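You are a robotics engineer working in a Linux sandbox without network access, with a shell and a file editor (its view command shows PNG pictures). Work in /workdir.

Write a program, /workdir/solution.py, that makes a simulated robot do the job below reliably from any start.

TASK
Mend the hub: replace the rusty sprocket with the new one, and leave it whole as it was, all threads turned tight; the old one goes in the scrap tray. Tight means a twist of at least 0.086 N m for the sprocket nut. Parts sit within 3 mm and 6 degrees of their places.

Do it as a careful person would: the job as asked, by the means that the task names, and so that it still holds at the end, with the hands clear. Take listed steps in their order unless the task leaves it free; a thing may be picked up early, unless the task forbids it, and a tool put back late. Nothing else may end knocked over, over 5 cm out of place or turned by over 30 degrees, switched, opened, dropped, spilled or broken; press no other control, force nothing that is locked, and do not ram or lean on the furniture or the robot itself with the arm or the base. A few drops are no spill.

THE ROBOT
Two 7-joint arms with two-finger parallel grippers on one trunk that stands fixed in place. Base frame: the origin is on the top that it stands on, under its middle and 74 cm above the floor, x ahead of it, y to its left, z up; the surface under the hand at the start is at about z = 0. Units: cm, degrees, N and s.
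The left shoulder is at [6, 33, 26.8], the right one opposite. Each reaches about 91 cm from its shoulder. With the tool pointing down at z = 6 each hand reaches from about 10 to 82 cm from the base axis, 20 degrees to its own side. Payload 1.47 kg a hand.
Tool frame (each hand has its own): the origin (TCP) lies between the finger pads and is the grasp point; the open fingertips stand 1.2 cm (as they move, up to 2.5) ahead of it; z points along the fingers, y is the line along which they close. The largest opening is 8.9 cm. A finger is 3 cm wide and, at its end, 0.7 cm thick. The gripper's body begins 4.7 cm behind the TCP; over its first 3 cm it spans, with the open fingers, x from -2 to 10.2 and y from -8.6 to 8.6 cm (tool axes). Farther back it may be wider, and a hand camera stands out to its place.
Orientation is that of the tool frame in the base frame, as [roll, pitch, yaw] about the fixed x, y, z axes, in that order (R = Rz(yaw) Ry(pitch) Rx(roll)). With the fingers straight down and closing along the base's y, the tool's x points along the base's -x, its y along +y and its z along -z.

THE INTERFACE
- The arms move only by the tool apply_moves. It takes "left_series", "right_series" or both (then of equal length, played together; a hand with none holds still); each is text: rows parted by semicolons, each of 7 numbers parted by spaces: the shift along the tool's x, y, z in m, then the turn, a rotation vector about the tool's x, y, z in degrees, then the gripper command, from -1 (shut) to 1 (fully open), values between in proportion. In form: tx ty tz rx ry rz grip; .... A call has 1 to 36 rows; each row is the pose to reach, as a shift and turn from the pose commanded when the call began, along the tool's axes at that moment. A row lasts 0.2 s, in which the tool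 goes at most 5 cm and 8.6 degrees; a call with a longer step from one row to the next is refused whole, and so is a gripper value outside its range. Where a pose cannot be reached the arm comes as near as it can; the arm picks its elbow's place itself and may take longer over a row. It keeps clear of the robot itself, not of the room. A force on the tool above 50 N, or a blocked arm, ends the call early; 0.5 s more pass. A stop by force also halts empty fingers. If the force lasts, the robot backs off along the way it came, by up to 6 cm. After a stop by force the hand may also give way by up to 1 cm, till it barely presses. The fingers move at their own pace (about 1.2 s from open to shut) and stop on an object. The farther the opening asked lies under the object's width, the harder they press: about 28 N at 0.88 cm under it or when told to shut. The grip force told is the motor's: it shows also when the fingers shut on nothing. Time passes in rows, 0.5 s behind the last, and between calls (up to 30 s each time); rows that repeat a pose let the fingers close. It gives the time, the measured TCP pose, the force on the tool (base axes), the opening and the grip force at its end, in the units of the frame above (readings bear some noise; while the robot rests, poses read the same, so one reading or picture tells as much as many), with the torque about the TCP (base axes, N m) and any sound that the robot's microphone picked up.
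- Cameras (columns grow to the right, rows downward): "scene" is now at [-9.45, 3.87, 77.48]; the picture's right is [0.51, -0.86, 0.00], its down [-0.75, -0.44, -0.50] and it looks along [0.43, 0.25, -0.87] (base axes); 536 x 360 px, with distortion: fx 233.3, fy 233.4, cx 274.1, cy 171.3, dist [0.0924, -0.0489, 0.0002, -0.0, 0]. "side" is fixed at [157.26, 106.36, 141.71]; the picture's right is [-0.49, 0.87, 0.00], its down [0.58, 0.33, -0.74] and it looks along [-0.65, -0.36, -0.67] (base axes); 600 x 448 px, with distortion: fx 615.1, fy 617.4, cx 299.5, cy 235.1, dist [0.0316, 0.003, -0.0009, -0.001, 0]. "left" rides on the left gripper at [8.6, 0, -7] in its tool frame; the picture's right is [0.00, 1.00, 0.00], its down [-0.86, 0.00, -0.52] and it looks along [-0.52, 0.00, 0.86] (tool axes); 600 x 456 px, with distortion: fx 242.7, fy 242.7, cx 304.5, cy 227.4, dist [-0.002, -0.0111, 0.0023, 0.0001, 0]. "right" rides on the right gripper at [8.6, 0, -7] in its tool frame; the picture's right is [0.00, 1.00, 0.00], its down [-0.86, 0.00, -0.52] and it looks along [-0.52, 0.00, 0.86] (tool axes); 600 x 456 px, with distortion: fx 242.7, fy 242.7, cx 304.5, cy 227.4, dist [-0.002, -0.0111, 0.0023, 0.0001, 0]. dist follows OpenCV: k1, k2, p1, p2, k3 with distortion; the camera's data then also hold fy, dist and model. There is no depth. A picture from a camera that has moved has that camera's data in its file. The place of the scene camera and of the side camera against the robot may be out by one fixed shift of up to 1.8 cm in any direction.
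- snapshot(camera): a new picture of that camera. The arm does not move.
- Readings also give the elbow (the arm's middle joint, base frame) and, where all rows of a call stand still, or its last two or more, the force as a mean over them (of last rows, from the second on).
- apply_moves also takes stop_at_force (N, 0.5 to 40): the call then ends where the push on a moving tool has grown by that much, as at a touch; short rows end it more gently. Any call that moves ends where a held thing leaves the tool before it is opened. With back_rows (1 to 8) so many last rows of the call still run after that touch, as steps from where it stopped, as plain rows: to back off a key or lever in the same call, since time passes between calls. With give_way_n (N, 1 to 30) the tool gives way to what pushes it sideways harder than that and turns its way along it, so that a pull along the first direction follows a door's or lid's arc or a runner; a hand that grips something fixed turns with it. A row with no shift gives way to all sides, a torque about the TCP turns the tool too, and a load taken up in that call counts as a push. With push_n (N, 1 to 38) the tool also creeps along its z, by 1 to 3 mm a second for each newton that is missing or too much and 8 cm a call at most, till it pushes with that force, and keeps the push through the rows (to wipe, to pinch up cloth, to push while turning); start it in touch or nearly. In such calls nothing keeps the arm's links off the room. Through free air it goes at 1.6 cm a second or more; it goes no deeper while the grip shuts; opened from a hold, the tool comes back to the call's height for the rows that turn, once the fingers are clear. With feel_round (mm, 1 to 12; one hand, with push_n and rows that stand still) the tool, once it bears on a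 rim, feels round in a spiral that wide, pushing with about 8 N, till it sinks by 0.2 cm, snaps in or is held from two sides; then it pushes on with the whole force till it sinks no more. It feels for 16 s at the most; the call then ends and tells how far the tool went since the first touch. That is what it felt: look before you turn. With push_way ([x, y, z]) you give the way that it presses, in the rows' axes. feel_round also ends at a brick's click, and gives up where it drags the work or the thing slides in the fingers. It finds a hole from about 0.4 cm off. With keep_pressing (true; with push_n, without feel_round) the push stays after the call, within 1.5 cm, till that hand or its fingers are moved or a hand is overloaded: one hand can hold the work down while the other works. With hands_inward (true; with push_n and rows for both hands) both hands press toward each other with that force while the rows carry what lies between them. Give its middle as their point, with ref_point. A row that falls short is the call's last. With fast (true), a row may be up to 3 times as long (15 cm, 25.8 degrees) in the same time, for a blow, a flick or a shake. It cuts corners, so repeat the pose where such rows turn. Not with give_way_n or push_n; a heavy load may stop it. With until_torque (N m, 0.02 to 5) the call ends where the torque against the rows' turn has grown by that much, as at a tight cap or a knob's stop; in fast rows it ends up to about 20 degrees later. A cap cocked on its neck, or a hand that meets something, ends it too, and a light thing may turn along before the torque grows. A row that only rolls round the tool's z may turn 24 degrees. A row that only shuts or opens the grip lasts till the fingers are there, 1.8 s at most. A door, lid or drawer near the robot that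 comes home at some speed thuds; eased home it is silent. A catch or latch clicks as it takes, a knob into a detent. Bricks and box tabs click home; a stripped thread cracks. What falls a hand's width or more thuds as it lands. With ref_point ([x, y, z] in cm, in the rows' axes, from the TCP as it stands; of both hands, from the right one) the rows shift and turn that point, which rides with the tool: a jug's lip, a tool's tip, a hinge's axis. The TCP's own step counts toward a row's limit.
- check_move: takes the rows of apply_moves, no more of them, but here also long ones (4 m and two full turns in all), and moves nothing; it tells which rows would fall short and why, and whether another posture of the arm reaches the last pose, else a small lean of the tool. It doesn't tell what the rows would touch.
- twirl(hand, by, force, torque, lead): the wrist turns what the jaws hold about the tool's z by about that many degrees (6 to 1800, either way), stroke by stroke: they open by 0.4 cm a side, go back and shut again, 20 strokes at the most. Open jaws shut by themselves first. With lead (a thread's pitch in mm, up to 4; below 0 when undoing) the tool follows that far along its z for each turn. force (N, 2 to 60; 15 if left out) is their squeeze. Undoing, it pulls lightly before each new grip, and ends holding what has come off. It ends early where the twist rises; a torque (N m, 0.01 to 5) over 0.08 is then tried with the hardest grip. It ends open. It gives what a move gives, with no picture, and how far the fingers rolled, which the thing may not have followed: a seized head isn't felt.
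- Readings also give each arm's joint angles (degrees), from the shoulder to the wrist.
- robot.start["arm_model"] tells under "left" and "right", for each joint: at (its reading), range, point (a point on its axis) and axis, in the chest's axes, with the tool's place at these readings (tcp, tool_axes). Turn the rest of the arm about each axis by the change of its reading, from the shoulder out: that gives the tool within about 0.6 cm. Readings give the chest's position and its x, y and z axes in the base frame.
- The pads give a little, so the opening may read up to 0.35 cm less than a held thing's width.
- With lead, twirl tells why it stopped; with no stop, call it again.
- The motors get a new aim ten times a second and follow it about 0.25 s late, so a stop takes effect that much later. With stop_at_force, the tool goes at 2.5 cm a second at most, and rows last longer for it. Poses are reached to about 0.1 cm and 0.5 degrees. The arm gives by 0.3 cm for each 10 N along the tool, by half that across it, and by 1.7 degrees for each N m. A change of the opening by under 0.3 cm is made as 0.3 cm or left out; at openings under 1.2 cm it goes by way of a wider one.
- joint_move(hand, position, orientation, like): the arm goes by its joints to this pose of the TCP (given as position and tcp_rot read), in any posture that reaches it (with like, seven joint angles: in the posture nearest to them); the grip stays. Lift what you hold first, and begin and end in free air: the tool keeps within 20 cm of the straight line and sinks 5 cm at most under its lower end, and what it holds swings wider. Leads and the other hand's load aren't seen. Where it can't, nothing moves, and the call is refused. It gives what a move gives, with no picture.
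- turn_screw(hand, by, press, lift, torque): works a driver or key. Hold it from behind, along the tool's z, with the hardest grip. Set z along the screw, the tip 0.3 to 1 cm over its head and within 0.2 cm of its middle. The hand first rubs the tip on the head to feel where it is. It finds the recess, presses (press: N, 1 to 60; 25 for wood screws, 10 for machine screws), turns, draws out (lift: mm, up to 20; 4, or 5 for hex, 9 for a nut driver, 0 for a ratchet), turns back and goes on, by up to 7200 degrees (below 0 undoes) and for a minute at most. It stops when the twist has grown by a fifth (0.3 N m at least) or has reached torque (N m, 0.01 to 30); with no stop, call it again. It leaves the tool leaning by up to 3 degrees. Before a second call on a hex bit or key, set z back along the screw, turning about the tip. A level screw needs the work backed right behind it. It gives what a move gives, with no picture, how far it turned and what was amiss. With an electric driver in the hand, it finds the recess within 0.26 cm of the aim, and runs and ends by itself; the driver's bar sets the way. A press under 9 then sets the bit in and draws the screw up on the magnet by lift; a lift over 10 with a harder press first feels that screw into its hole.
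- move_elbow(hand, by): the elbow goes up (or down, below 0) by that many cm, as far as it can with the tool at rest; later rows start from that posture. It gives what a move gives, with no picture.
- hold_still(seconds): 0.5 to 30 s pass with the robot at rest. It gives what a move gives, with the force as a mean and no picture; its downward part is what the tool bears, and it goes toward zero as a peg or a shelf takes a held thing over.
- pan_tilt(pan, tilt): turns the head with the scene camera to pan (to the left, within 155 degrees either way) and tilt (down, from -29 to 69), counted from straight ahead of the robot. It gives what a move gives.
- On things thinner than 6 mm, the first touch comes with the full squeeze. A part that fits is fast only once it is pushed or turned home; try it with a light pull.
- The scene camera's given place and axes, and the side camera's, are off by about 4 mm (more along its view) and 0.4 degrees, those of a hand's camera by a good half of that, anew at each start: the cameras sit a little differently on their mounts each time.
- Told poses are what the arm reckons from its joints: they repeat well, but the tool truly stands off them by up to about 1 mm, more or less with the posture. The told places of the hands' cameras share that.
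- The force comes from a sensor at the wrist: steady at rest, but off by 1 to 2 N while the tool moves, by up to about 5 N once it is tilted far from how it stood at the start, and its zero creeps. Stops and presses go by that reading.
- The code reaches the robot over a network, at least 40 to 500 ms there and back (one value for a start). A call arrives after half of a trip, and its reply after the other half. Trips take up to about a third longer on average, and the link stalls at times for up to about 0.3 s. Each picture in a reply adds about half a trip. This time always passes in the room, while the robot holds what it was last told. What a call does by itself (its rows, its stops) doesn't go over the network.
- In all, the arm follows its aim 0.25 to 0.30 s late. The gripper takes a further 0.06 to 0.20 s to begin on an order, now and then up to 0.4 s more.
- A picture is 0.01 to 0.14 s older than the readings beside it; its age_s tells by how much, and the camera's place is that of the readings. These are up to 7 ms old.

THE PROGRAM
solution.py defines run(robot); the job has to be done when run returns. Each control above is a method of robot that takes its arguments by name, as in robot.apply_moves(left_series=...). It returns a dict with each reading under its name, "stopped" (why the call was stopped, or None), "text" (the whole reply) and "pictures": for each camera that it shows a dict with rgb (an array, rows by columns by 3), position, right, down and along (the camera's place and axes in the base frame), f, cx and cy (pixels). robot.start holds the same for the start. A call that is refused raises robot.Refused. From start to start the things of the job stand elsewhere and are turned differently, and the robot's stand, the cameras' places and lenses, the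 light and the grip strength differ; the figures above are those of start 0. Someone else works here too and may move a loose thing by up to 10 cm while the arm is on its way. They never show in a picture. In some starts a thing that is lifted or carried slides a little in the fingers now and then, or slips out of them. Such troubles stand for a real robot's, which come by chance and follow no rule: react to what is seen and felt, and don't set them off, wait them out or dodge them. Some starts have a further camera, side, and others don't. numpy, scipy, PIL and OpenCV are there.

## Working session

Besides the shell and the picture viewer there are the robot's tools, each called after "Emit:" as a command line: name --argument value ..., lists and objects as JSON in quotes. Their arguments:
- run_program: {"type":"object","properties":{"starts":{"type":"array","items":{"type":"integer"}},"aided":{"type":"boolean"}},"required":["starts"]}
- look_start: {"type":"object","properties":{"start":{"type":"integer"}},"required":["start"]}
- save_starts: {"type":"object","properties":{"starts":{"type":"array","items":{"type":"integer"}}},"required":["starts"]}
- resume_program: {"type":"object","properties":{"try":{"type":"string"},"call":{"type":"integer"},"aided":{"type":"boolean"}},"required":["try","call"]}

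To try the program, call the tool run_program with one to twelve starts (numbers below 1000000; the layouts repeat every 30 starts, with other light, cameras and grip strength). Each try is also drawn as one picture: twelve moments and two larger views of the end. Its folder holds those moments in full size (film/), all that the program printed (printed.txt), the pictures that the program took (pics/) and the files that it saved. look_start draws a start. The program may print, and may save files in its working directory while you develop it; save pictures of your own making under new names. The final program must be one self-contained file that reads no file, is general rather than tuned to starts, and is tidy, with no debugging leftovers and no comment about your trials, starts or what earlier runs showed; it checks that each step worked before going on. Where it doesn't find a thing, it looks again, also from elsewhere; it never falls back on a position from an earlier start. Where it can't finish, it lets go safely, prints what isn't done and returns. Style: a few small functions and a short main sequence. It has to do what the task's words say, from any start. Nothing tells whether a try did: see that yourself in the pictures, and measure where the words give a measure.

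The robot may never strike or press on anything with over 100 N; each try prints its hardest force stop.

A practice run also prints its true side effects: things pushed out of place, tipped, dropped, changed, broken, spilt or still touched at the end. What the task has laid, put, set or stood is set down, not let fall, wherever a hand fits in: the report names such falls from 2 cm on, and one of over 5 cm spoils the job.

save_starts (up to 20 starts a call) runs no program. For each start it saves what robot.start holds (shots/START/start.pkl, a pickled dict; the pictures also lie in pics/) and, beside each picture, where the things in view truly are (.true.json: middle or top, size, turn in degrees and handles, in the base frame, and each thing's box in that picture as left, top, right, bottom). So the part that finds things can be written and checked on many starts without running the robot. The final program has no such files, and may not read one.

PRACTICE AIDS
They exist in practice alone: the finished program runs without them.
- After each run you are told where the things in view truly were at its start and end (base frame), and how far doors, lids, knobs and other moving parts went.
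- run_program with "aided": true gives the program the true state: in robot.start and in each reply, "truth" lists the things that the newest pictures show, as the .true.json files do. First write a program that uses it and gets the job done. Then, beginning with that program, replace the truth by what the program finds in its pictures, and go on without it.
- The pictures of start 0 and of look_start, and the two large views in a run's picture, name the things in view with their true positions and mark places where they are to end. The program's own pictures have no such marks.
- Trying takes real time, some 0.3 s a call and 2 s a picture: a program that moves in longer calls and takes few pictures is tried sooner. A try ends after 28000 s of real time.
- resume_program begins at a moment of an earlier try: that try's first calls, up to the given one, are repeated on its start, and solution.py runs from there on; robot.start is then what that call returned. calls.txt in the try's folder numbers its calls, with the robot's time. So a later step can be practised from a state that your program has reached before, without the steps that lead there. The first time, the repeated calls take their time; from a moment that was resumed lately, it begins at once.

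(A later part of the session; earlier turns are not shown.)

```bash
cd /workdir && sed -n 331,800p p_act.py; cat dbg.py; cat build.py; cat sm.sh sm2.sh
```

```text
            score[distance(spots[-1]) < 5] = -np.inf
        log('spots', spots, level=1); dbg_save('map', (bare, low & (distance(self.hub) > 8), spots, self.hub))  #D
        return points[0, 0], room, spots

    def room_at(self, places):
        """How far the nearest of these places lies from anything tall."""
        return sample(self.room, (places - self.corner)[None, :, :2]).min()

    def roomy_yaws(self, place, yaw=0, period=30, outline=BODY):
        """The yaws that equal this one up to whole periods; first those that leave the hand the most room."""
        def cost(yaw):
            if place[2] > HUB_TOP - 2:
                fingers = (place + FINGERS @ spin(yaw).T).T
                room = 2 * min(apart(fingers, pin).min() for pin in [self.hub, *self.studs] if apart(pin, place) > 0.5)
            else:
                room = self.room_at(place + outline @ (spin(yaw) @ FLIP).T)
            return abs(yaw - middle) / 100 - min(room, 3)

        middle = self.hand.easy_yaw(place)
        yaws = self.hand.easy_yaw(place, yaw, period) + period * np.arange(-5, 6)
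        return sorted(yaws[abs(yaws - middle) < 140], key=cost)


class LooseNuts:
    """Finds, takes up and sets down nuts that are off their studs."""

    def __init__(self, hand, bench):
        self.hand, self.bench = hand, bench
        self.backdrop = bench.look_round()
        self.ignored = []  # where the other nuts are

    def sightings(self):
        """Gives one place after another where a loose nut may be, looking first round where it was last."""
        hand, near = self.hand, self.hand.whereabouts
        for roll in (0, 120, -120):
            hand.travel(at(near, TRAVEL), hand.easy_yaw(near) + roll)
            yield from spot_specks(hand.look(), near, 12)
        views = self.bench.look_round()
        yield from spot_changes(views, self.backdrop, self.bench.hub)
        for view in views:
            yield from spot_specks(view, self.bench.hub, 45)

    def touch_down(self, place, yaw, pitch=0):
        """Lowers the pitched fingers till they, or the nut in them, meet the ground at this place."""
        pose = pitched(place + 2.5 * UP, yaw, pitch)
        self.hand.travel(pose[:3], yaw, pose[4:6])
        self.hand.feel(pose[2] - 4, step=0.25)

    def lift(self, least, most):
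        """Shuts the fingers, and makes sure that they hold something loose and about as wide as a nut."""
        hand = self.hand
        hand.grip(SHUT)
        log('taken', hand.gap, hand.place, level=1)  #D
        hand.expect_gap(least, most, WIDE)
        if hand.feel(hand.aim[2] + 1.2, force=6, step=0.3):
            hand.grip(WIDE)
            raise Setback('what the fingers hold is not loose')

    def take_standing(self, place):
        """Takes a nut that stands on the open bench by its flats."""
        hand = self.hand
        hand.grip(ROUND_NUT)
        hand.travel(at(place, OVER_NUT + 2), self.bench.roomy_yaws(place)[0])
        score, face, flat = spot_nut_face(hand.look(), at(place, NUT_HEIGHT), 1.5)
        log('nut', score, face, flat, level=1)  #D
        if score < 0.75:
            raise Setback('no nut stands where one was seen')
        hand.travel(at(face, OVER_NUT + 2), self.bench.roomy_yaws(face, flat + 90, 60)[0])
        hand.settle(at(face, OVER_NUT + 1))
        if hand.feel(OVER_NUT, force=4, step=0.25) and hand.place[2] > OVER_NUT + 0.25:
            raise Setback('the fingers do not go round a loose nut')
        self.lift(FLATS - 0.15, FLATS + 0.1)

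    def grab(self, place):
        """Tries from one side after another to lift a nut, however it lies; tells whether that has worked."""
        for yaw in self.bench.roomy_yaws(place, bearing(self.bench.hub - place))[:4]:
            with contextlib.suppress(Setback):
                self.hand.grip(WIDE)
                self.touch_down(place, yaw, TIPPING[0] if place[2] < HUB_TOP - 2 else 0)
                self.lift(0.88, 2.1)
                return True
            log('no grab', yaw - self.hand.easy_yaw(place), self.hand.place)  #D
        return False

    def stands_upright(self, spot, yaw):
        """Sets the held nut down and feels round it: upright, it is gripped across its flats."""
        hand = self.hand
        self.touch_down(spot, yaw)
        for roll in (0, 30, -30, 60, -60, 90):
            hand.regrip(at(spot, OVER_NUT), hand.easy_yaw(spot, yaw + roll, 180), WIDE)
            log('scan', roll, hand.gap, level=2)  #D
            if hand.gap < 1.55:
                return hand.gap > 1.1
        return False

    def tip_over(self, spot, yaw):
        """Takes the nut with the hand pitched one way and lays it down with the hand pitched the other."""
        hand = self.hand
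        for pitch, opening in zip(TIPPING, (WIDE, SHUT)):
            hand.grip(opening)
            hand.move(at(hand.aim, 5))
            self.touch_down(spot, yaw, pitch)
            log('tip', hand.gap, hand.place, yaw - hand.easy_yaw(spot), hand.read('joint angles').round(), level=1)  #D
        hand.grip(WIDE)
        hand.move(at(hand.aim, 5), lean=(0, 0))

    def set_right(self, spot):
        """Brings a badly held nut to the spot and tips it over there till it stands on its flange."""
        def handy(yaw):
            return (apart(spot + 15 * heading(yaw), hand.shoulder) > 32
                    and hand.reaches(*(pitched(spot, yaw, pitch) for pitch in (0, *TIPPING))))

        hand, yaws = self.hand, self.bench.roomy_yaws(spot, outline=LEANING)
        hand.travel(at(spot, TRAVEL))
        yaw = next(filter(handy, yaws), max(yaws, key=lambda yaw: apart(spot + heading(yaw), hand.shoulder)))
        across = hand.easy_yaw(spot, yaw + 90, 180)
        for _ in range(6):
            if self.stands_upright(spot, across):
                break
            hand.move(yaw=across)
            self.tip_over(spot, yaw)
        hand.grip(WIDE)
        hand.move(at(hand.aim, 8))

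    def pick(self, spot):
        """Finds a loose nut and takes it by its flats; one that lies badly is first set right at the spot."""
        known = list(self.ignored)
        for place in self.sightings():
            by_robot = apart(place, 0 * UP) < 11 or apart(place, self.hand.shoulder) < 17
            if by_robot or any(apart(place, other) < 1.2 for other in known):
                continue
            known.append(place)
            log('candidate', place, level=1)  #D
            if place[2] < 1.2 and apart(place, self.bench.hub) > 14:
                with contextlib.suppress(Setback):
                    return self.take_standing(place)
            if self.grab(place):
                self.set_right(spot)
                raise Setback('a nut had to be set right')
        raise Setback('no loose nut is in sight')

    def set_down(self, spot):
        """Stands the nut on the bench."""
        hand = self.hand
        if not hand.holding:
            self.pick(spot)
        hand.travel(at(spot, OVER_NUT + 1), self.bench.roomy_yaws(spot, hand.aim[3], 60)[0])
        if not hand.feel(OVER_NUT - 0.6):
            raise Setback('the nut does not meet the bench')
        log('set down at', hand.place, level=1)  #D
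        hand.grip(ROUND_NUT)
        hand.move(at(hand.aim, 8))


class Nuts:
    """Turns the nuts off their studs and on again."""

    def __init__(self, hand, bench):
        self.hand, self.bench = hand, bench
        self.flats = []  # the yaw at which the fingers have left each nut that is on again

    def reach(self, stud, yaw):
        """Lowers the open fingers round a nut that sits on the sprocket; gives the place of the TCP."""
        hand = self.hand
        hand.grip(ROUND_NUT)
        hand.travel(at(stud, TRAVEL), yaw)
        hand.settle(at(stud, HUB_TOP + OVER_NUT + 1.2))
        if hand.feel(HUB_TOP + OVER_NUT, force=5, step=0.3):
            raise Setback('the fingers do not go round a nut')
        return hand.aim[:3].copy()

    def take_flats(self, place, near_yaw):
        """Grips the nut across two flats, within 30 degrees of this yaw; gives the place that centres the fingers."""
        hand, gaps = self.hand, {}
        for yaw in near_yaw + wrap(hand.aim[3] + np.array([0, 30, 15, -15]) - near_yaw, 60):
            hand.regrip(place, yaw)
            gaps[yaw] = hand.gap
            if hand.gap < FLATS:
                break
        else:
            hand.regrip(place, min(gaps, key=gaps.get))
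        if len(gaps) > 1: log('flats', list(gaps.values()), level=1)  #D
        hand.expect_gap(0.9, 1.8, ROUND_NUT)
        return hand.centred(place)

    def on_thread(self):
        """Pulls lightly at the held nut."""
        return self.hand.feel(self.hand.aim[2] + 0.7, force=4, step=0.07)

    def undo(self, stud):
        """Turns a nut up its stud, stroke by stroke, till it comes away."""
        hand = self.hand
        first = hand.easy_yaw(stud) - STROKE / 2
        place = self.reach(stud, first + wrap(self.bench.hub_yaw + 30 - first, 60))
        with contextlib.suppress(Slip):
            for stroke in range(16):
                place = self.take_flats(place, first)
                place = at(place, min(place[2] + LEAD * STROKE / 360, THREAD_START + OVER_NUT))
                hand.move(place, hand.aim[3] + STROKE, roll=23.5)
                place = hand.centred(place)
                if stroke >= 7 and not self.on_thread():
                    log('off after', stroke + 1, hand.gap, hand.read('contact_force'), level=1)  #D
                    return
            raise Setback('a nut does not come off')

    def take_off(self):
        loose, studs, spots = LooseNuts(self.hand, self.bench), self.bench.studs, self.bench.nut_spots
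        for count, (stud, spot) in enumerate(zip(studs, spots)):
            loose.ignored = studs[:count] + studs[count + 1:] + spots[:count]
            insist(self.undo, stud, tries=2)
            insist(loose.set_down, spot)

    def seen_in_hand(self):
        """The held nut's top in the tool frame."""
        hand = self.hand
        score, face, _ = spot_nut_face(hand.look(), hand.place + hand.axes[:, 2] * (OVER_NUT - NUT_HEIGHT), 0.8)
        log('face', score, (face - hand.place) @ hand.axes, level=2)  #D
        if score < 0.65:
            raise Setback('the nut is not upright in the fingers')
        return (face - hand.place) @ hand.axes

    def set_on_stud(self, stud):
        """Carries the held nut to the stud, and feels round till it goes over the stud's end."""
        hand, held = self.hand, self.seen_in_hand()
        above = at(stud, STUD_TOP + OVER_NUT + 0.5)
        hand.travel(above + UP, hand.easy_yaw(stud) + STROKE / 2)
        if np.linalg.norm(self.seen_in_hand() - held) > 0.25:
            raise Setback('the nut has slid in the fingers')
        for offset in [0 * UP, *0.09 * heading(np.arange(0, 720, 144)), *0.18 * heading(np.arange(0, 1440, 160))]:
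            hand.settle(above + offset - hand.axes[:, 0] * held[0])
            hand.feel(THREAD_START + OVER_NUT - 0.25, step=0.07)
            log('nut down', offset[:2], hand.place[2], hand.read('contact_force'), level=1)  #D
            if hand.place[2] < STUD_TOP + OVER_NUT - 0.25:
                return
        raise Setback('the nut does not go over its stud')

    def turn_on(self, place, regrip=True):
        """One stroke down the thread; gives the place for the next, and whether the nut has come to bear."""
        hand = self.hand
        if regrip:
            place = self.take_flats(place, hand.easy_yaw(place) + STROKE / 2)
        place = at(place, max(place[2] - LEAD * STROKE / 360, HUB_TOP + OVER_NUT))
        bears = hand.move(place, hand.aim[3] - STROKE, roll=23.5, until_torque=0.1)
        log('on', hand.gap, hand.read('contact_force'), hand.read('moment')[2], place, bears, level=2)  #D
        return hand.centred(place), bears

    def start(self, loose, stud, spot):
        """Fetches a nut and turns it till the thread holds it; gives the place for the next stroke."""
        hand = self.hand
        if hand.holding:
            loose.set_down(spot)
        loose.pick(spot)
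        self.set_on_stud(stud)
        place, _ = self.turn_on(at(stud, hand.aim[2] - 0.08), regrip=False)
        for _ in range(3):
            place, _ = self.turn_on(place)
            if self.on_thread():
                return place
            hand.feel(place[2] - 0.1, step=0.07)
        raise Setback('the nut does not catch its thread')

    def run_down(self, place):
        """Turns the started nut till it bears on the sprocket."""
        for stroke in range(14):
            place, bears = self.turn_on(place)
            if bears and stroke > 4:
                log('snug', stroke, level=1)  #D
                self.flats.append(self.hand.aim[3])
                return self.hand.grip(ROUND_NUT)
        raise Setback('a nut does not run down')

    def put_on(self):
        loose = LooseNuts(self.hand, self.bench)
        for stud, spot in zip(self.bench.studs, self.bench.nut_spots):
            self.hand.whereabouts = spot
            self.run_down(insist(self.start, loose, stud, spot, tries=8))
            loose.ignored.append(stud)

    def turn_tight(self, stud, flat):
        """Turns the nut on, a little at a time, till it bears the twist asked for with some to spare."""
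        hand = self.hand
        place = self.reach(stud, hand.easy_yaw(stud, flat, 60))
        zero, twists = hand.twist(), [0, 0]
        self.take_flats(place, hand.aim[3])
        for _ in range(20):
            hand.move(yaw=hand.aim[3] - 2)
            twists.append(hand.read('moment')[2] - zero)
            if twists[-1] > 2.4 * TIGHT or np.mean(twists[-3:]) > 1.35 * TIGHT:
                log('tight', zero, np.array(twists[2:]), hand.gap)  #D
                print(f'A nut is tight at {max(twists):.2f} N m.')
                return hand.grip(ROUND_NUT)
        log('NOT tight', np.array(twists))  #D
        raise Setback('a nut does not get tight')

    def tighten(self):
        for stud, flat in zip(self.bench.studs, self.flats):
            insist(self.turn_tight, stud, flat, tries=3)


class Sprockets:
    """Moves the sprockets, each held by two opposite windows."""

    def __init__(self, hand, bench):
        self.hand, self.bench = hand, bench
        self.pitch = 0  # of the hand against the held sprocket

    def locate(self, rusty, near, half, lean=(0, 0)):
        """A sprocket's top as seen from where the hand stands: place and axes, or None."""
        view, ways = self.hand.look(), heading(np.arange(0.0, 360, 45))
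        level = [(near, half, lean)] + [(at(near, z), half) for z in (PLATE, REST_TOP, STUD_TOP)]
        tipped = [(at(near, z), half, tilt * way[:2]) for z, tilt in ((3.9, 25), (6.5, 50), (11.7, 25)) for way in ways]
        against_hub = [(at(self.bench.hub + out * heading(yaw), z), 4, pitch_lean(yaw, tilt))
                       for out, z, tilt in ((8.4, 6.4, 51), (12, 5.2, 35)) for yaw in range(0, 360, 20)]
        for planes in (level, tipped + against_hub):
            guesses = [spot_sprocket(view, rusty, *plane) for plane in planes]
            for score, rough, axes in sorted(guesses, key=lambda guess: -guess[0])[:3]:
                share, place, axes, _ = fit_sprocket([view], rusty, rough, axes)
                log('locate', score, share, place, tilt_of(axes), level=2)  #D
                if score > 0.25 and share > 0.6 and np.linalg.norm(place - rough) < 5:
                    return place, axes if tilt_of(axes) > 2.5 else spin(bearing(axes[:, 0]))
        return None

    def find(self, rusty):
        """Looks for a sprocket, first where it was last."""
        hand = self.hand
        for near, roll in itertools.product((hand.whereabouts, self.bench.hub), (0, 120, -120)):
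            hand.travel(at(near, LOOKOUT + 3), hand.easy_yaw(near) + roll)
            found = self.locate(rusty, at(near, min(near[2], HUB_TOP)), 18)
            if found:
                return found
        raise Setback('a sprocket is nowhere in sight')

    def plan_grasp(self, place, axes):
        """The pose with the fingers in two opposite windows, as square to the sprocket as the arm can manage."""
        hand, normal = self.hand, axes[:, 2]
        yaws = sorted(self.bench.roomy_yaws(place, yaw_of(axes), 90), key=lambda yaw: heading(yaw) @ normal < -0.05)
        for pitch, yaw in itertools.product((0, 6, -6, 12, -12, 18, -18, 24, -24), yaws):
            frame = axes @ spin(yaw - yaw_of(axes)) @ turn([0, pitch, 0])
            back = OVER_SPROCKET + PLATE / 2 + (0.026 * abs(pitch) if tilt_of(axes) < 30 else 0)
            tcp = place - normal * PLATE / 2 + frame[:, 2] * back
            pose = np.array([*tcp, yaw + wrap(yaw_of(frame) - yaw), *lean_of(frame), ROUND_SPROCKET])
            above = np.append(at(place, LOOKOUT), pose[3:])
            if (tilt_of(frame) < STEEPEST and apart(place + WRIST * frame[:, 2], hand.shoulder) > FOLDED
                    and hand.reaches((hand.aim + above) / 2, above, pose)):
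                log('grasp', pitch, pose, level=1)  #D
                self.pitch = pitch
                return pose
        raise Setback('a sprocket is out of reach')

    def pick(self, rusty):
        """Finds a sprocket, takes it and lifts it free."""
        hand = self.hand
        hand.grip(ROUND_SPROCKET)
        place, axes = self.find(rusty)
        grasp = self.plan_grasp(place, axes)
        hand.travel(grasp[:3] + 2.5 * axes[:, 2], grasp[3], grasp[4:6], LOOKOUT)
        found = self.locate(rusty, place, 4, lean_of(axes))
        if not found or apart(found[0], place) > 1.5:
            raise Setback('the sprocket is not where it was seen')
        tcp = grasp[:3] + found[0] - place
        hand.move(yaw=grasp[3] + wrap(bearing((axes.T @ found[1])[:, 0]), 90))
        hand.settle(tcp + 1.5 * axes[:, 2])
        hand.move(tcp, step=0.25, stop_at_force=5)
        if np.linalg.norm(hand.place - tcp) > 0.35:
            raise Setback('the fingers do not go into the windows')
        hand.grip(SHUT)
        log('gripped', hand.gap, hand.read('contact_force'), level=1)  #D
        hand.expect_gap(6.8, 8, ROUND_SPROCKET)
        if hand.ease(2.4) < 1.9:
            self.let_go(2.4)
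            raise Setback('the sprocket sticks')

    def carry(self, place, yaws):
        """Takes the held sprocket to the place, with the first of these yaws that keeps the wrist off the shoulder."""
        hand, offset = self.hand, WRIST * np.sin(np.radians(self.pitch))
        yaw = max(yaws, key=lambda yaw: min(apart(place + offset * heading(yaw), hand.shoulder), FOLDED))
        hand.travel(place, yaw, pitch_lean(yaw, self.pitch), TRAVEL + np.hypot(*hand.aim[4:6]) / 10)

    def let_go(self, depth):
        """Lowers the sprocket till it rests, opens the fingers and rises."""
        hand = self.hand
        hand.feel(hand.aim[2] - depth, force=7, step=0.2)
        log('let go at', hand.place, hand.read('contact_force'), level=1)  #D
        hand.grip(ROUND_SPROCKET)
        hand.move(at(hand.aim, LOOKOUT))

    def way_in(self):
        """A place beside the tray from which a sprocket can be carried low to its middle."""
        def merit(place):
            margins = [bench.room_at(np.linspace(place, bench.tray, 20)), apart(place, bench.tray),
                       apart(place, self.hand.shoulder), min(apart(place, spot) for spot in bench.nut_spots)]
            detour = apart(place, bench.hub) / 5 + apart(place, bench.tray) / 8
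            return np.minimum(margins, [9.5, 18, 23, 9]) @ [3, 1, 1, 0.2] - detour

        bench, ways = self.bench, heading(np.arange(0, 360, 5))
        return max((at(bench.hub + radius * way, OVER_RIM) for radius in (17, 18, 20, 22) for way in ways), key=merit)

    def carry_to_tray(self):
        """Brings the held sprocket low over the middle of the tray, wherever that stands now."""
        hand, bench = self.hand, self.bench
        if bench.room_at(np.linspace(hand.place, bench.tray, 20)) > 8.5:
            hand.move(at(hand.aim, OVER_RIM), lean=pitch_lean(hand.aim[3], self.pitch))
        else:
            beside = self.way_in()
            self.carry(beside, bench.roomy_yaws(beside))
        middle = hand.easy_yaw(bench.tray)
        for yaw in np.repeat(middle + [np.clip(hand.aim[3] - middle, -130, 130), 110, 0, -110], 2):
            hand.move(at(bench.tray, OVER_RIM), yaw, pitch_lean(yaw, self.pitch))
            view = hand.look()
            view.cover(hand.place + hand.axes[:, 2] * 1.4 + 8 * heading(np.arange(0, 360, 15)))
            score, tray = spot_tray(view, bench.tray, 13, 0.08)
            log('tray', score, tray, T('scrap'), level=1)  #D
            if score > 0.6 and apart(tray, bench.tray) < 15:
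                bench.tray = tray
                if apart(tray, hand.place) < 2.5:
                    return hand.move(at(tray, OVER_RIM))
        raise Setback('the scrap tray is not in sight')

    def lay_in_tray(self):
        if not self.hand.holding:
            self.pick(rusty=True)
        self.carry_to_tray()
        self.let_go(OVER_RIM - 1.7)
        found = self.locate(True, at(self.bench.tray, TRAY_FLOOR + PLATE), 8)
        log('old', found and found[0], T('rusty'))  #D
        if not found or tilt_of(found[1]) > 5 or apart(found[0], self.bench.tray) > 4:
            raise Setback('the rusty sprocket does not lie in the tray')

    def seen_in_hand(self):
        """The place and axes of the held new sprocket's top; if it is not seen there, it is set down."""
        hand = self.hand
        view, guess = hand.look(), hand.place + hand.axes[:, 2] * OVER_SPROCKET
        for pitch in (0, 10, -10, 20, -20):
            share, place, axes, _ = fit_sprocket([view], False, guess, hand.axes @ turn([0, pitch, 0]) @ FLIP)
            if share > 0.6:
                return place, axes
        self.let_go(LOOKOUT - HUB_TOP)
        raise Setback('the sprocket has slid in the fingers')

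    def line_up(self, goal):
        """Brings the held sprocket level to the goal, with its holes over the studs."""
        hand = self.hand
        for _ in range(6):
            place, axes = self.seen_in_hand()
            miss, lean, twist = goal - place, -lean_of(axes), wrap(self.bench.hub_yaw - bearing(axes[:, 0]), 90)
            log('level', miss, lean, twist, (place - hand.place) @ hand.axes, level=2)  #D
            if np.hypot(*miss[:2]) < 0.035 and abs(miss[2]) < 0.15 and abs(twist) < 0.3 and np.hypot(*lean) < 0.8:
                return
            shift = goal + turn([*lean, twist]) @ (hand.place - place) - hand.place
            gain = 1 if np.hypot(*shift[:2]) > 0.15 else [0.6, 0.6, 1]
            hand.arrive(hand.aim[:3] + shift * gain, hand.aim[3] + twist, hand.aim[4:6] + lean)

    def set_on_hub(self):
        hand, hub = self.hand, self.bench.hub
        if not hand.holding:
            self.pick(rusty=False)
        self.carry(at(hub, TRAVEL), self.bench.roomy_yaws(hub, self.bench.hub_yaw, 90))
        for offset in [0 * UP, 0 * UP, *0.07 * heading(np.arange(0, 360, 90))]:
            self.line_up(at(hub, STUD_TOP + PLATE + 0.45) + offset)
            depth = hand.ease(-2.7)
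            log('new down by', depth, offset[:2])  #D
            if depth > 0.9:
                break
            hand.move(hand.aim[:3] + depth * UP)
        self.let_go(2)
        found = self.locate(False, hub, 3)
        log('new', found and (found[0] - hub, tilt_of(found[1])), T('new'))  #D
        if not found or tilt_of(found[1]) > 2 or np.linalg.norm(found[0] - hub) > 0.3:
            raise Setback('the new sprocket does not sit on the hub')



import pickle, time, traceback
np.set_printoptions(precision=2, suppress=True, linewidth=220)
_S = dict(t=0, n=0, truth={}, all=[], looks=[], lines=[], saved={}, off=0)
def _fmt(v):
    if isinstance(v, (float, np.floating)): return '%.2f' % v
    if isinstance(v, np.ndarray): return '[' + ' '.join(_fmt(float(x)) for x in v.ravel()).replace('.00 ', ' ') + ']'
    if isinstance(v, (tuple, list)): return '(' + ' '.join(_fmt(x) for x in v) + ')'
    return str(v)
def log(*a, level=0):
    line = '%d c%d ' % (_S['t'], _S['n']) + ' '.join(_fmt(x) for x in a)
    _S['lines'].append(' ' * level + line)
    open('log.txt', 'a').write(' ' * level + line + '\n')
def T(name):
    return [(t.get('centre') or t.get('top'), t['yaw'], t.get('tilt')) for k, t in _S['truth'].items() if k.startswith(name)][:1]
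def dbg_setback(hand, name, setback):
    if hand is None: return
    log('SETBACK', name, setback, hand.place, hand.gap)
    dbg_truth(hand)
def dbg_truth(hand):
    r = hand.robot.snapshot(camera=hand.side); dbg_look(hand); r2 = hand.robot.snapshot(camera='scene')
    things = {str(t.get('centre')): t for t in r.get('truth', []) + r2.get('truth', [])}.values()
    log('   T', '; '.join('%s %s %s' % (t['name'].replace('sprocket', '').strip(), _fmt(np.array(t['centre'])), t['tilt']) for t in things if 'sprocket' in t['name'] and 'rest' not in t['name']))
def dbg_look(hand):
    _S['looks'].append(dict(n=_S['n'], side=hand.side, tcp=hand.place, R=hand.axes, gap=hand.gap, err=hand.mount_error.copy(), truth=_S['all'], who=[f.name for f in traceback.extract_stack()[-5:-1]]))
def dbg_save(k, v): _S['saved'][k] = v
def dbg_play(hand, end):
    options = 'asked' in str(hand.reading['stopped']) or 'changed by as' in str(hand.reading['stopped'])
    e = np.linalg.norm(hand.place - end[:3]); w = abs(wrap(hand.yaw - end[3])); stop = hand.reading['stopped']
    if stop: log('stopped' if options else 'STOP', stop[:75], hand.place, hand.read('joint angles').round(), level=3 if options else 0)
    if e > 0.45 or w > 2: log('OFF AIM', hand.place, end, hand.yaw, hand.read('joint angles').round())
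class _Robot:
    def __init__(s, r): s.r = r; s.start = r.start; s.Refused = r.Refused; s.note(r.start)
    def note(s, r):
        _S['t'] = r.get('t', _S['t'])
        if 'truth' in r and r.get('pictures'):
            _S['all'] = r['truth']
            for t in r['truth']:
                o = _S['truth'].get(t['name'])
                if o and t['name'] in ('scrap tray', 'sprocket rest', 'leaflet') and apart(o['centre'], t['centre']) > 0.3: log('MOVED', t['name'], o['centre'], t['centre'])
                _S['truth'][t['name']] = t
        return r
    def __getattr__(s, name):
        def f(**kw):
            _S['n'] += 1
            return s.note(getattr(s.r, name)(**kw))
        return f
_run = run
def run(robot):
    t0 = time.time()
    try: _run(_Robot(robot))
    except Exception: print(traceback.format_exc()[-700:])
    finally:
        print('t', int(_S['t']), 'real', int(time.time() - t0))
        pickle.dump((_S['looks'], _S['saved']), open('looks.pkl', 'wb'))
import sys,re
src=open('p_see.py').read()+open('p_act.py').read()
if len(sys.argv)>1: src=''.join(l for l in src.splitlines(True) if not l.rstrip().endswith('#D'))
else: src+=open('dbg.py').read()
open('solution.py','w').write(src); compile(src,'solution.py','exec'); print(len(src.splitlines()),'lines')
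for s in $2; do echo == $s; grep -E "DROP|RESULT|SETBACK|candidate|taken|no grab|scan|tip |STOP|XX" runs/$1_start$s/log.txt | awk '/ tip /{printf "t%s ",$4; next}/scan/{printf "s%s ",$5; next}/taken/{printf "taken%s ",$4; next}/no grab/{printf "NG ", $5; next}/candidate/{printf "cand%s,%s,%s ",$4,$5,$6; next}/RESULT/{print "=>",$4,$5,$6; next}/set right/{printf "| "; next}/in sight/{printf "NONE "; next}/DROP/{printf "%s %s %s %s %s tilt%s r%s: ",$1,$2,$4,$5,$6,$7,$8; next}{printf "%s ",substr($0,1,110)}' | cut -c1-420; done
for s in $2; do echo == $s; grep -E "DROP|SETBACK|  T |DONE|FAILED|STOP|OFF AIM| grasp |new down" runs/$1_start$s/log.txt | sed -E 's/nut \[[^]]*\] [0-9]*;? ?//g; s/\.00//g; s/([0-9]\.[0-9])[0-9]/\1/g' | awk '/dropped/{next} /DROP/{printf "\n%s %s D%s,%s,%s ",$1,$2,$5,$6,$7; next} /  T /{$1="";$2=""; printf "%s ",$0; next} / grasp /{printf "g%s ",$4; next} /SETBACK/{$1="";$2="";$3="";$4=""; printf "SB%s ",substr($0,1,60); next} {$1="";$2="";printf "%s ",substr($0,1,90)}' | tr -s ' ' | cut -c1-$3; echo; done
```

```bash
cd /workdir && sed -n 796,830p p_act.py; python build.py; ls runs | tail -15
```

```text
        found = self.locate(False, hub, 3)
        log('new', found and (found[0] - hub, tilt_of(found[1])), T('new'))  #D
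        if not found or tilt_of(found[1]) > 2 or np.linalg.norm(found[0] - hub) > 0.3:
            raise Setback('the new sprocket does not sit on the hub')

    def scrap_old(self):
        self.hand.whereabouts = self.bench.hub
        insist(self.lay_in_tray)

    def fit_new(self):
        self.hand.whereabouts = self.bench.rest
        insist(self.set_on_hub)


def run(robot):
    hand = None
    to_do = ['taking the nuts off', 'scrapping the rusty sprocket', 'fitting the new sprocket',
             'putting the nuts on', 'tightening the nuts']
    try:
        hub, hand = find_hub(robot)
        bench = Bench(hand, hub)
        nuts, sprockets = Nuts(hand, bench), Sprockets(hand, bench)
        for step in (nuts.take_off, sprockets.scrap_old, sprockets.fit_new, nuts.put_on, nuts.tighten):
            step()
            to_do.pop(0)
        print('The hub is mended.')
    except (Setback, robot.Refused) as setback:
        dbg_setback(hand, 'run', setback)  #D
        print(f'Stopped, as {setback}. Not done: {", ".join(to_do)}.')
    if hand:
        hand.withdraw()
1199 lines
036_start110
036_start111
036_start114
036_start115
036_start116
036_start117
036_start122
036_start125
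036_start126
037_start108
038_start108
039_start108
040_start108
041_start108
042_start108
```

Emit:
run_program --starts '[130,131,132,133,135,137,138,140,141,142,144,147]' --aided false

```text
start 130: the program ran to its end; ended at 1507 s after 602 calls; force stops 0; side effects: none; picture: runs/043_start130/film.png
truly, at the start (base frame, cm): new sprocket middle [19.4, 14.9, 2.0], turned -166.0 degrees; sprocket nut middle [30.8, 28.3, 10.0], turned -135.0 degrees; sprocket nut middle [35.3, 32.8, 10.0], turned -135.0 degrees; sprocket nut middle [30.8, 37.3, 10.0], turned -135.0 degrees; sprocket nut middle [26.3, 32.8, 10.0], turned -135.0 degrees; rusty sprocket middle [30.8, 32.8, 9.2], turned -135.0 degrees; scrap top [51.3, 52.7, 0.4], turned -105.0 degrees; leaflet middle [56.0, 12.5, 13.3], turned -149.0 degrees
truly, at the end (base frame, cm): new sprocket middle [30.9, 32.8, 9.2], turned -135.0 degrees; sprocket nut middle [30.8, 28.3, 10.0], turned -167.0 degrees; sprocket nut middle [35.3, 32.8, 10.0], turned -159.0 degrees; sprocket nut middle [30.8, 37.3, 10.0], turned -146.0 degrees; sprocket nut middle [26.3, 32.8, 10.0], turned 83.0 degrees; rusty sprocket middle [51.6, 52.7, 0.8], turned -60.0 degrees; scrap top [51.3, 52.7, 0.4], turned -105.0 degrees; leaflet middle [56.0, 12.5, 13.3], turned -149.0 degrees; sprocket rest middle [19.4, 14.9, 0.8], turned -166.0 degrees; scrap tray middle [51.3, 52.7, 1.8], turned -105.0 degrees
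A nut is tight at 0.20 N m.
A nut is tight at 0.18 N m.
A nut is tight at 0.15 N m.
A nut is tight at 0.21 N m.
The hub is mended.
t 1506 real 1597

start 131: the program ran to its end; ended at 1252 s after 564 calls; force stops 0; side effects: none; picture: runs/043_start131/film.png
truly, at the start (base frame, cm): new sprocket middle [12.2, 15.3, 2.0], turned -134.0 degrees; sprocket nut middle [30.8, 28.3, 10.0], turned -135.0 degrees; sprocket nut middle [35.3, 32.8, 10.0], turned -135.0 degrees; sprocket nut middle [30.8, 37.3, 10.0], turned -135.0 degrees; sprocket nut middle [26.3, 32.8, 10.0], turned -135.0 degrees; rusty sprocket middle [30.8, 32.8, 9.2], turned -135.0 degrees; scrap top [44.5, 57.3, 0.4], turned -134.0 degrees; scrap tray middle [44.5, 57.3, 1.8], turned -134.0 degrees; leaflet middle [56.8, 8.7, 13.3], turned -150.0 degrees; sprocket rest middle [12.2, 15.3, 0.8], turned -134.0 degrees
truly, at the end (base frame, cm): new sprocket middle [30.8, 32.8, 9.2], turned 45.0 degrees; sprocket nut middle [30.8, 28.3, 10.0], turned -170.0 degrees; sprocket nut middle [35.3, 32.8, 10.0], turned -159.0 degrees; sprocket nut middle [30.8, 37.3, 10.0], turned -148.0 degrees; sprocket nut middle [26.3, 32.8, 10.0], turned -158.0 degrees; rusty sprocket middle [44.3, 57.8, 0.8], turned -30.0 degrees; scrap top [44.5, 57.3, 0.4], turned -134.0 degrees; leaflet middle [56.8, 8.7, 13.3], turned -150.0 degrees; scrap tray middle [44.5, 57.3, 1.8], turned -134.0 degrees; sprocket rest middle [12.2, 15.3, 0.8], turned -134.0 degrees
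A nut is tight at 0.23 N m.
A nut is tight at 0.25 N m.
A nut is tight at 0.21 N m.
A nut is tight at 0.23 N m.
The hub is mended.
t 1251 real 1357

start 132: the program ran to its end; ended at 1338 s after 585 calls; force stops 0; side effects: none; picture: runs/043_start132/film.png
truly, at the start (base frame, cm): new sprocket middle [24.5, -3.2, 2.0], turned 136.0 degrees; sprocket nut middle [35.4, -23.7, 10.0], turned 135.0 degrees; sprocket nut middle [39.9, -28.2, 10.0], turned 135.0 degrees; sprocket nut middle [44.4, -23.7, 10.0], turned 135.0 degrees; sprocket nut middle [39.9, -19.2, 10.0], turned 135.0 degrees; rusty sprocket middle [39.9, -23.7, 9.2], turned 135.0 degrees; scrap top [63.3, -44.4, 0.4], turned 130.0 degrees; leaflet middle [29.4, -53.9, 13.3], turned 136.0 degrees; sprocket rest middle [24.5, -3.2, 0.8], turned 136.0 degrees; scrap tray middle [63.3, -44.4, 1.8], turned 130.0 degrees
truly, at the end (base frame, cm): new sprocket middle [39.9, -23.7, 9.2], turned 135.0 degrees; sprocket nut middle [35.4, -23.7, 10.0], turned 99.0 degrees; sprocket nut middle [39.9, -28.2, 10.0], turned 31.0 degrees; sprocket nut middle [44.4, -23.7, 10.0], turned 36.0 degrees; sprocket nut middle [39.9, -19.2, 10.0], turned -13.0 degrees; rusty sprocket middle [63.6, -44.2, 0.8], turned 60.0 degrees; scrap top [63.3, -44.4, 0.4], turned 130.0 degrees; leaflet middle [29.4, -53.9, 13.3], turned 136.0 degrees; scrap tray middle [63.3, -44.4, 1.8], turned 130.0 degrees; sprocket rest middle [24.5, -3.2, 0.8], turned 136.0 degrees
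Once more, as the held part has slipped out.
A nut is tight at 0.17 N m.
A nut is tight at 0.17 N m.
A nut is tight at 0.21 N m.
A nut is tight at 0.25 N m.
The hub is mended.
t 1337 real 1454

start 133: the program ran to its end; ended at 1265 s after 595 calls; force stops 0; side effects: none; picture: runs/043_start133/film.png
truly, at the start (base frame, cm): new sprocket middle [17.9, 16.7, 2.0], turned -117.0 degrees; sprocket nut middle [30.8, 28.3, 10.0], turned -135.0 degrees; sprocket nut middle [35.3, 32.8, 10.0], turned -135.0 degrees; sprocket nut middle [30.8, 37.3, 10.0], turned -135.0 degrees; sprocket nut middle [26.3, 32.8, 10.0], turned -135.0 degrees; rusty sprocket middle [30.8, 32.8, 9.2], turned -135.0 degrees; scrap top [57.5, 49.0, 0.4], turned -159.0 degrees; scrap tray middle [57.5, 49.0, 1.8], turned -159.0 degrees; sprocket rest middle [17.9, 16.7, 0.8], turned -117.0 degrees; leaflet middle [61.9, 6.9, 13.3], turned -147.0 degrees
truly, at the end (base frame, cm): new sprocket middle [30.8, 32.8, 9.2], turned -135.0 degrees; sprocket nut middle [30.8, 28.3, 10.0], turned 73.0 degrees; sprocket nut middle [35.3, 32.8, 10.0], turned 83.0 degrees; sprocket nut middle [30.8, 37.3, 10.0], turned 93.0 degrees; sprocket nut middle [26.3, 32.8, 10.0], turned 82.0 degrees; rusty sprocket middle [57.6, 49.2, 0.8], turned -90.0 degrees; scrap top [57.5, 49.0, 0.4], turned -159.0 degrees; sprocket rest middle [17.9, 16.7, 0.8], turned -117.0 degrees; scrap tray middle [57.5, 49.0, 1.8], turned -159.0 degrees
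A nut is tight at 0.22 N m.
A nut is tight at 0.19 N m.
A nut is tight at 0.18 N m.
A nut is tight at 0.20 N m.
The hub is mended.
t 1264 real 1377

start 135: the program ran to its end; ended at 1502 s after 672 calls; force stops 0; side effects: none; picture: runs/043_start135/film.png
truly, at the start (base frame, cm): new sprocket middle [16.4, 19.2, 2.0], turned -119.0 degrees; sprocket nut middle [30.8, 28.3, 10.0], turned -135.0 degrees; sprocket nut middle [35.3, 32.8, 10.0], turned -135.0 degrees; sprocket nut middle [30.8, 37.3, 10.0], turned -135.0 degrees; sprocket nut middle [26.3, 32.8, 10.0], turned -135.0 degrees; rusty sprocket middle [30.8, 32.8, 9.2], turned -135.0 degrees; scrap top [46.5, 52.1, 0.4], turned -156.0 degrees; leaflet middle [60.9, 7.6, 13.3], turned -132.0 degrees; scrap tray middle [46.5, 52.1, 1.8], turned -156.0 degrees; sprocket rest middle [16.4, 19.2, 0.8], turned -119.0 degrees
truly, at the end (base frame, cm): new sprocket middle [30.9, 32.8, 9.2], turned -135.0 degrees; sprocket nut middle [30.8, 28.3, 10.0], turned 71.0 degrees; sprocket nut middle [35.3, 32.8, 10.0], turned 143.0 degrees; sprocket nut middle [30.8, 37.3, 10.0], turned 93.0 degrees; sprocket nut middle [26.3, 32.8, 10.0], turned 82.0 degrees; rusty sprocket middle [46.6, 52.2, 0.8], turned -30.0 degrees; scrap top [46.5, 52.1, 0.4], turned -156.0 degrees; scrap tray middle [46.5, 52.1, 1.8], turned -156.0 degrees; sprocket rest middle [16.4, 19.2, 0.8], turned -119.0 degrees; leaflet middle [60.9, 7.6, 13.3], turned -132.0 degrees
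Once more, as the held part has slipped out.
Once more, as the held part has slipped out.
Once more, as the held part has slipped out.
Once more, as a nut had to be set right.
A nut is tight at 0.16 N m.
A nut is tight at 0.20 N m.
A nut is tight at 0.22 N m.
A nut is tight at 0.17 N m.
The hub is mended.
t 1502 real 1605

start 137: the program ran to its end; ended at 1467 s after 660 calls; force stops 0; side effects: none; picture: runs/043_start137/film.png
truly, at the start (base frame, cm): new sprocket middle [23.1, -14.3, 2.0], turned -84.0 degrees; sprocket nut middle [21.8, 11.8, 10.0], turned -90.0 degrees; sprocket nut middle [21.8, 18.2, 10.0], turned -90.0 degrees; rusty sprocket middle [18.6, 15.0, 9.2], turned -90.0 degrees; scrap top [32.3, 40.8, 0.4], turned -110.0 degrees; leaflet middle [60.8, 20.0, 13.3], turned -91.0 degrees; sprocket rest middle [23.1, -14.3, 0.8], turned -84.0 degrees; scrap tray middle [32.3, 40.8, 1.8], turned -110.0 degrees
truly, at the end (base frame, cm): new sprocket middle [18.6, 15.0, 9.2], turned -90.0 degrees; sprocket nut middle [21.8, 11.8, 10.0], turned 150.0 degrees; sprocket nut middle [21.8, 18.2, 10.0], turned 160.0 degrees; sprocket nut middle [15.4, 18.2, 10.0], turned -96.0 degrees; sprocket nut middle [15.4, 11.8, 10.0], turned 137.0 degrees; rusty sprocket middle [32.4, 40.5, 0.8], turned -30.0 degrees; scrap top [32.3, 40.8, 0.4], turned -110.0 degrees; sprocket rest middle [23.1, -14.3, 0.8], turned -84.0 degrees
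A nut is tight at 0.21 N m.
A nut is tight at 0.17 N m.
A nut is tight at 0.22 N m.
A nut is tight at 0.17 N m.
The hub is mended.
t 1466 real 1588

start 138: the program ran to its end; ended at 1280 s after 603 calls; force stops 0; side effects: none; picture: runs/043_start138/film.png
truly, at the start (base frame, cm): new sprocket middle [37.6, -52.2, 2.0], turned -70.0 degrees; sprocket nut middle [35.3, -32.8, 10.0], turned -45.0 degrees; sprocket nut middle [30.8, -28.3, 10.0], turned -45.0 degrees; sprocket nut middle [26.3, -32.8, 10.0], turned -45.0 degrees; sprocket nut middle [30.8, -37.3, 10.0], turned -45.0 degrees; rusty sprocket middle [30.8, -32.8, 9.2], turned -45.0 degrees; scrap top [23.7, -8.7, 0.4], turned -69.0 degrees; leaflet middle [63.5, -4.9, 13.3], turned -43.0 degrees; sprocket rest middle [37.6, -52.2, 0.8], turned -70.0 degrees; scrap tray middle [23.7, -8.7, 1.8], turned -69.0 degrees
truly, at the end (base frame, cm): new sprocket middle [30.9, -32.8, 9.2], turned 45.0 degrees; sprocket nut middle [35.3, -32.8, 10.0], turned -160.0 degrees; sprocket nut middle [30.8, -28.3, 10.0], turned -148.0 degrees; sprocket nut middle [26.3, -32.8, 10.0], turned -158.0 degrees; sprocket nut middle [30.8, -37.3, 10.0], turned -166.0 degrees; rusty sprocket middle [23.3, -8.2, 0.8], turned -59.0 degrees; scrap top [23.7, -8.7, 0.4], turned -69.0 degrees; sprocket rest middle [37.6, -52.2, 0.8], turned -70.0 degrees; scrap tray middle [23.7, -8.7, 1.8], turned -69.0 degrees
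A nut is tight at 0.19 N m.
A nut is tight at 0.23 N m.
A nut is tight at 0.23 N m.
A nut is tight at 0.21 N m.
The hub is mended.
t 1280 real 1416

start 140: the program ran to its end; ended at 1369 s after 622 calls; force stops 0; side effects: none; picture: runs/043_start140/film.png
truly, at the start (base frame, cm): new sprocket middle [51.9, -40.8, 2.0], turned -60.0 degrees; sprocket nut middle [35.3, -32.8, 10.0], turned -45.0 degrees; sprocket nut middle [30.8, -28.3, 10.0], turned -45.0 degrees; sprocket nut middle [26.3, -32.8, 10.0], turned -45.0 degrees; sprocket nut middle [30.8, -37.3, 10.0], turned -45.0 degrees; rusty sprocket middle [30.8, -32.8, 9.2], turned -45.0 degrees; scrap top [19.4, -10.0, 0.4], turned -71.0 degrees; sprocket rest middle [51.9, -40.8, 0.8], turned -60.0 degrees; scrap tray middle [19.4, -10.0, 1.8], turned -71.0 degrees
truly, at the end (base frame, cm): new sprocket middle [30.9, -32.8, 9.2], turned -45.0 degrees; sprocket nut middle [35.3, -32.8, 10.0], turned -158.0 degrees; sprocket nut middle [30.8, -28.3, 10.0], turned -147.0 degrees; sprocket nut middle [26.3, -32.8, 10.0], turned -160.0 degrees; sprocket nut middle [30.8, -37.3, 10.0], turned -168.0 degrees; rusty sprocket middle [19.1, -9.2, 0.8], turned 1.0 degrees; scrap top [19.4, -10.0, 0.4], turned -71.0 degrees; sprocket rest middle [51.9, -40.8, 0.8], turned -60.0 degrees; leaflet middle [63.8, -14.8, 13.3], turned -44.0 degrees; scrap tray middle [19.4, -10.0, 1.8], turned -71.0 degrees
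A nut is tight at 0.26 N m.
A nut is tight at 0.26 N m.
A nut is tight at 0.22 N m.
A nut is tight at 0.22 N m.
The hub is mended.
t 1368 real 1462

start 141: the program ran to its end; ended at 1270 s after 598 calls; force stops 0; side effects: none; picture: runs/043_start141/film.png
truly, at the start (base frame, cm): new sprocket middle [31.5, -4.0, 2.0], turned 110.0 degrees; sprocket nut middle [35.4, -23.8, 10.0], turned 135.0 degrees; sprocket nut middle [39.9, -28.3, 10.0], turned 135.0 degrees; sprocket nut middle [44.4, -23.8, 10.0], turned 135.0 degrees; sprocket nut middle [39.9, -19.3, 10.0], turned 135.0 degrees; rusty sprocket middle [39.9, -23.8, 9.2], turned 135.0 degrees; scrap top [59.3, -41.0, 0.4], turned 141.0 degrees; leaflet middle [19.0, -63.8, 13.3], turned 131.0 degrees; sprocket rest middle [31.5, -4.0, 0.8], turned 110.0 degrees; scrap tray middle [59.3, -41.0, 1.8], turned 141.0 degrees
truly, at the end (base frame, cm): new sprocket middle [39.9, -23.7, 9.2], turned 135.0 degrees; sprocket nut middle [35.4, -23.8, 10.0], turned -21.0 degrees; sprocket nut middle [39.9, -28.3, 10.0], turned -149.0 degrees; sprocket nut middle [44.4, -23.8, 10.0], turned 38.0 degrees; sprocket nut middle [39.9, -19.3, 10.0], turned 104.0 degrees; rusty sprocket middle [59.8, -41.1, 0.8], turned 90.0 degrees; scrap top [59.3, -41.0, 0.4], turned 141.0 degrees; scrap tray middle [59.3, -41.0, 1.8], turned 141.0 degrees; sprocket rest middle [31.5, -4.0, 0.8], turned 110.0 degrees
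Once more, as the nut is not upright in the fingers.
A nut is tight at 0.21 N m.
A nut is tight at 0.18 N m.
A nut is tight at 0.19 N m.
A nut is tight at 0.21 N m.
The hub is mended.
t 1270 real 1391

start 142: the program ran to its end; ended at 1340 s after 594 calls; force stops 0; side effects: none; picture: runs/043_start142/film.png
truly, at the start (base frame, cm): new sprocket middle [59.4, 46.7, 2.0], turned 46.0 degrees; sprocket nut middle [39.9, 28.3, 10.0], turned 45.0 degrees; sprocket nut middle [35.4, 23.8, 10.0], turned 45.0 degrees; sprocket nut middle [39.9, 19.3, 10.0], turned 45.0 degrees; sprocket nut middle [44.4, 23.8, 10.0], turned 45.0 degrees; rusty sprocket middle [39.9, 23.8, 9.2], turned 45.0 degrees; scrap top [28.6, -1.3, 0.4], turned 73.0 degrees; leaflet middle [23.0, 56.9, 13.3], turned 53.0 degrees; sprocket rest middle [59.4, 46.7, 0.8], turned 46.0 degrees; scrap tray middle [28.6, -1.3, 1.8], turned 73.0 degrees
truly, at the end (base frame, cm): new sprocket middle [39.9, 23.7, 9.2], turned -45.0 degrees; sprocket nut middle [39.9, 28.3, 10.0], turned 17.0 degrees; sprocket nut middle [35.4, 23.8, 10.0], turned 66.0 degrees; sprocket nut middle [39.9, 19.3, 10.0], turned 62.0 degrees; sprocket nut middle [44.4, 23.8, 10.0], turned -111.0 degrees; rusty sprocket middle [28.6, -1.4, 0.8], turned -30.0 degrees; scrap top [28.6, -1.3, 0.4], turned 73.0 degrees; sprocket rest middle [59.4, 46.7, 0.8], turned 46.0 degrees
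A nut is tight at 0.17 N m.
A nut is tight at 0.21 N m.
A nut is tight at 0.16 N m.
A nut is tight at 0.19 N m.
The hub is mended.
t 1340 real 1456

start 144: the program ran to its end; ended at 1516 s after 635 calls; force stops 0; side effects: none; picture: runs/043_start144/film.png
truly, at the start (base frame, cm): new sprocket middle [31.7, -1.6, 2.0], turned 149.0 degrees; sprocket nut middle [35.4, -23.7, 10.0], turned 135.0 degrees; sprocket nut middle [39.9, -28.2, 10.0], turned 135.0 degrees; sprocket nut middle [44.4, -23.7, 10.0], turned 135.0 degrees; sprocket nut middle [39.9, -19.2, 10.0], turned 135.0 degrees; rusty sprocket middle [39.9, -23.7, 9.2], turned 135.0 degrees; scrap top [66.0, -40.9, 0.4], turned 141.0 degrees; sprocket rest middle [31.7, -1.6, 0.8], turned 149.0 degrees; leaflet middle [19.2, -61.8, 13.3], turned 137.0 degrees
truly, at the end (base frame, cm): new sprocket middle [39.9, -23.7, 9.2], turned 135.0 degrees; sprocket nut middle [39.9, -19.2, 10.0], turned 104.0 degrees; sprocket nut middle [39.9, -28.2, 10.0], turned 150.0 degrees; sprocket nut middle [35.4, -23.7, 10.0], turned 41.0 degrees; sprocket nut middle [44.4, -23.7, 10.0], turned 35.0 degrees; rusty sprocket middle [66.2, -41.0, 0.8], turned 90.0 degrees; scrap top [66.0, -40.9, 0.4], turned 141.0 degrees; sprocket rest middle [31.7, -1.6, 0.8], turned 149.0 degrees; scrap tray middle [66.0, -40.9, 1.8], turned 141.0 degrees
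A nut is tight at 0.18 N m.
A nut is tight at 0.20 N m.
A nut is tight at 0.21 N m.
A nut is tight at 0.21 N m.
The hub is mended.
t 1515 real 1600

start 147: the program ran to its end; ended at 1390 s after 605 calls; force stops 0; side effects: none; picture: runs/043_start147/film.png
truly, at the start (base frame, cm): new sprocket middle [11.0, 15.8, 2.0], turned -141.0 degrees; sprocket nut middle [30.8, 28.3, 10.0], turned -135.0 degrees; sprocket nut middle [35.3, 32.8, 10.0], turned -135.0 degrees; sprocket nut middle [30.8, 37.3, 10.0], turned -135.0 degrees; sprocket nut middle [26.3, 32.8, 10.0], turned -135.0 degrees; rusty sprocket middle [30.8, 32.8, 9.2], turned -135.0 degrees; scrap top [42.3, 54.6, 0.4], turned -104.0 degrees; leaflet middle [48.9, 8.8, 13.3], turned -132.0 degrees; scrap tray middle [42.3, 54.6, 1.8], turned -104.0 degrees
truly, at the end (base frame, cm): new sprocket middle [30.9, 32.8, 9.2], turned -135.0 degrees; sprocket nut middle [30.8, 28.3, 10.0], turned -168.0 degrees; sprocket nut middle [35.3, 32.8, 10.0], turned -159.0 degrees; sprocket nut middle [30.8, 37.3, 10.0], turned -147.0 degrees; sprocket nut middle [26.3, 32.8, 10.0], turned -159.0 degrees; rusty sprocket middle [42.2, 54.5, 0.8], turned -30.0 degrees; scrap top [42.3, 54.6, 0.4], turned -104.0 degrees; leaflet middle [48.9, 8.8, 13.3], turned -132.0 degrees; scrap tray middle [42.3, 54.6, 1.8], turned -104.0 degrees
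A nut is tight at 0.19 N m.
A nut is tight at 0.22 N m.
A nut is tight at 0.24 N m.
A nut is tight at 0.20 N m.
The hub is mended.
t 1389 real 1496
```

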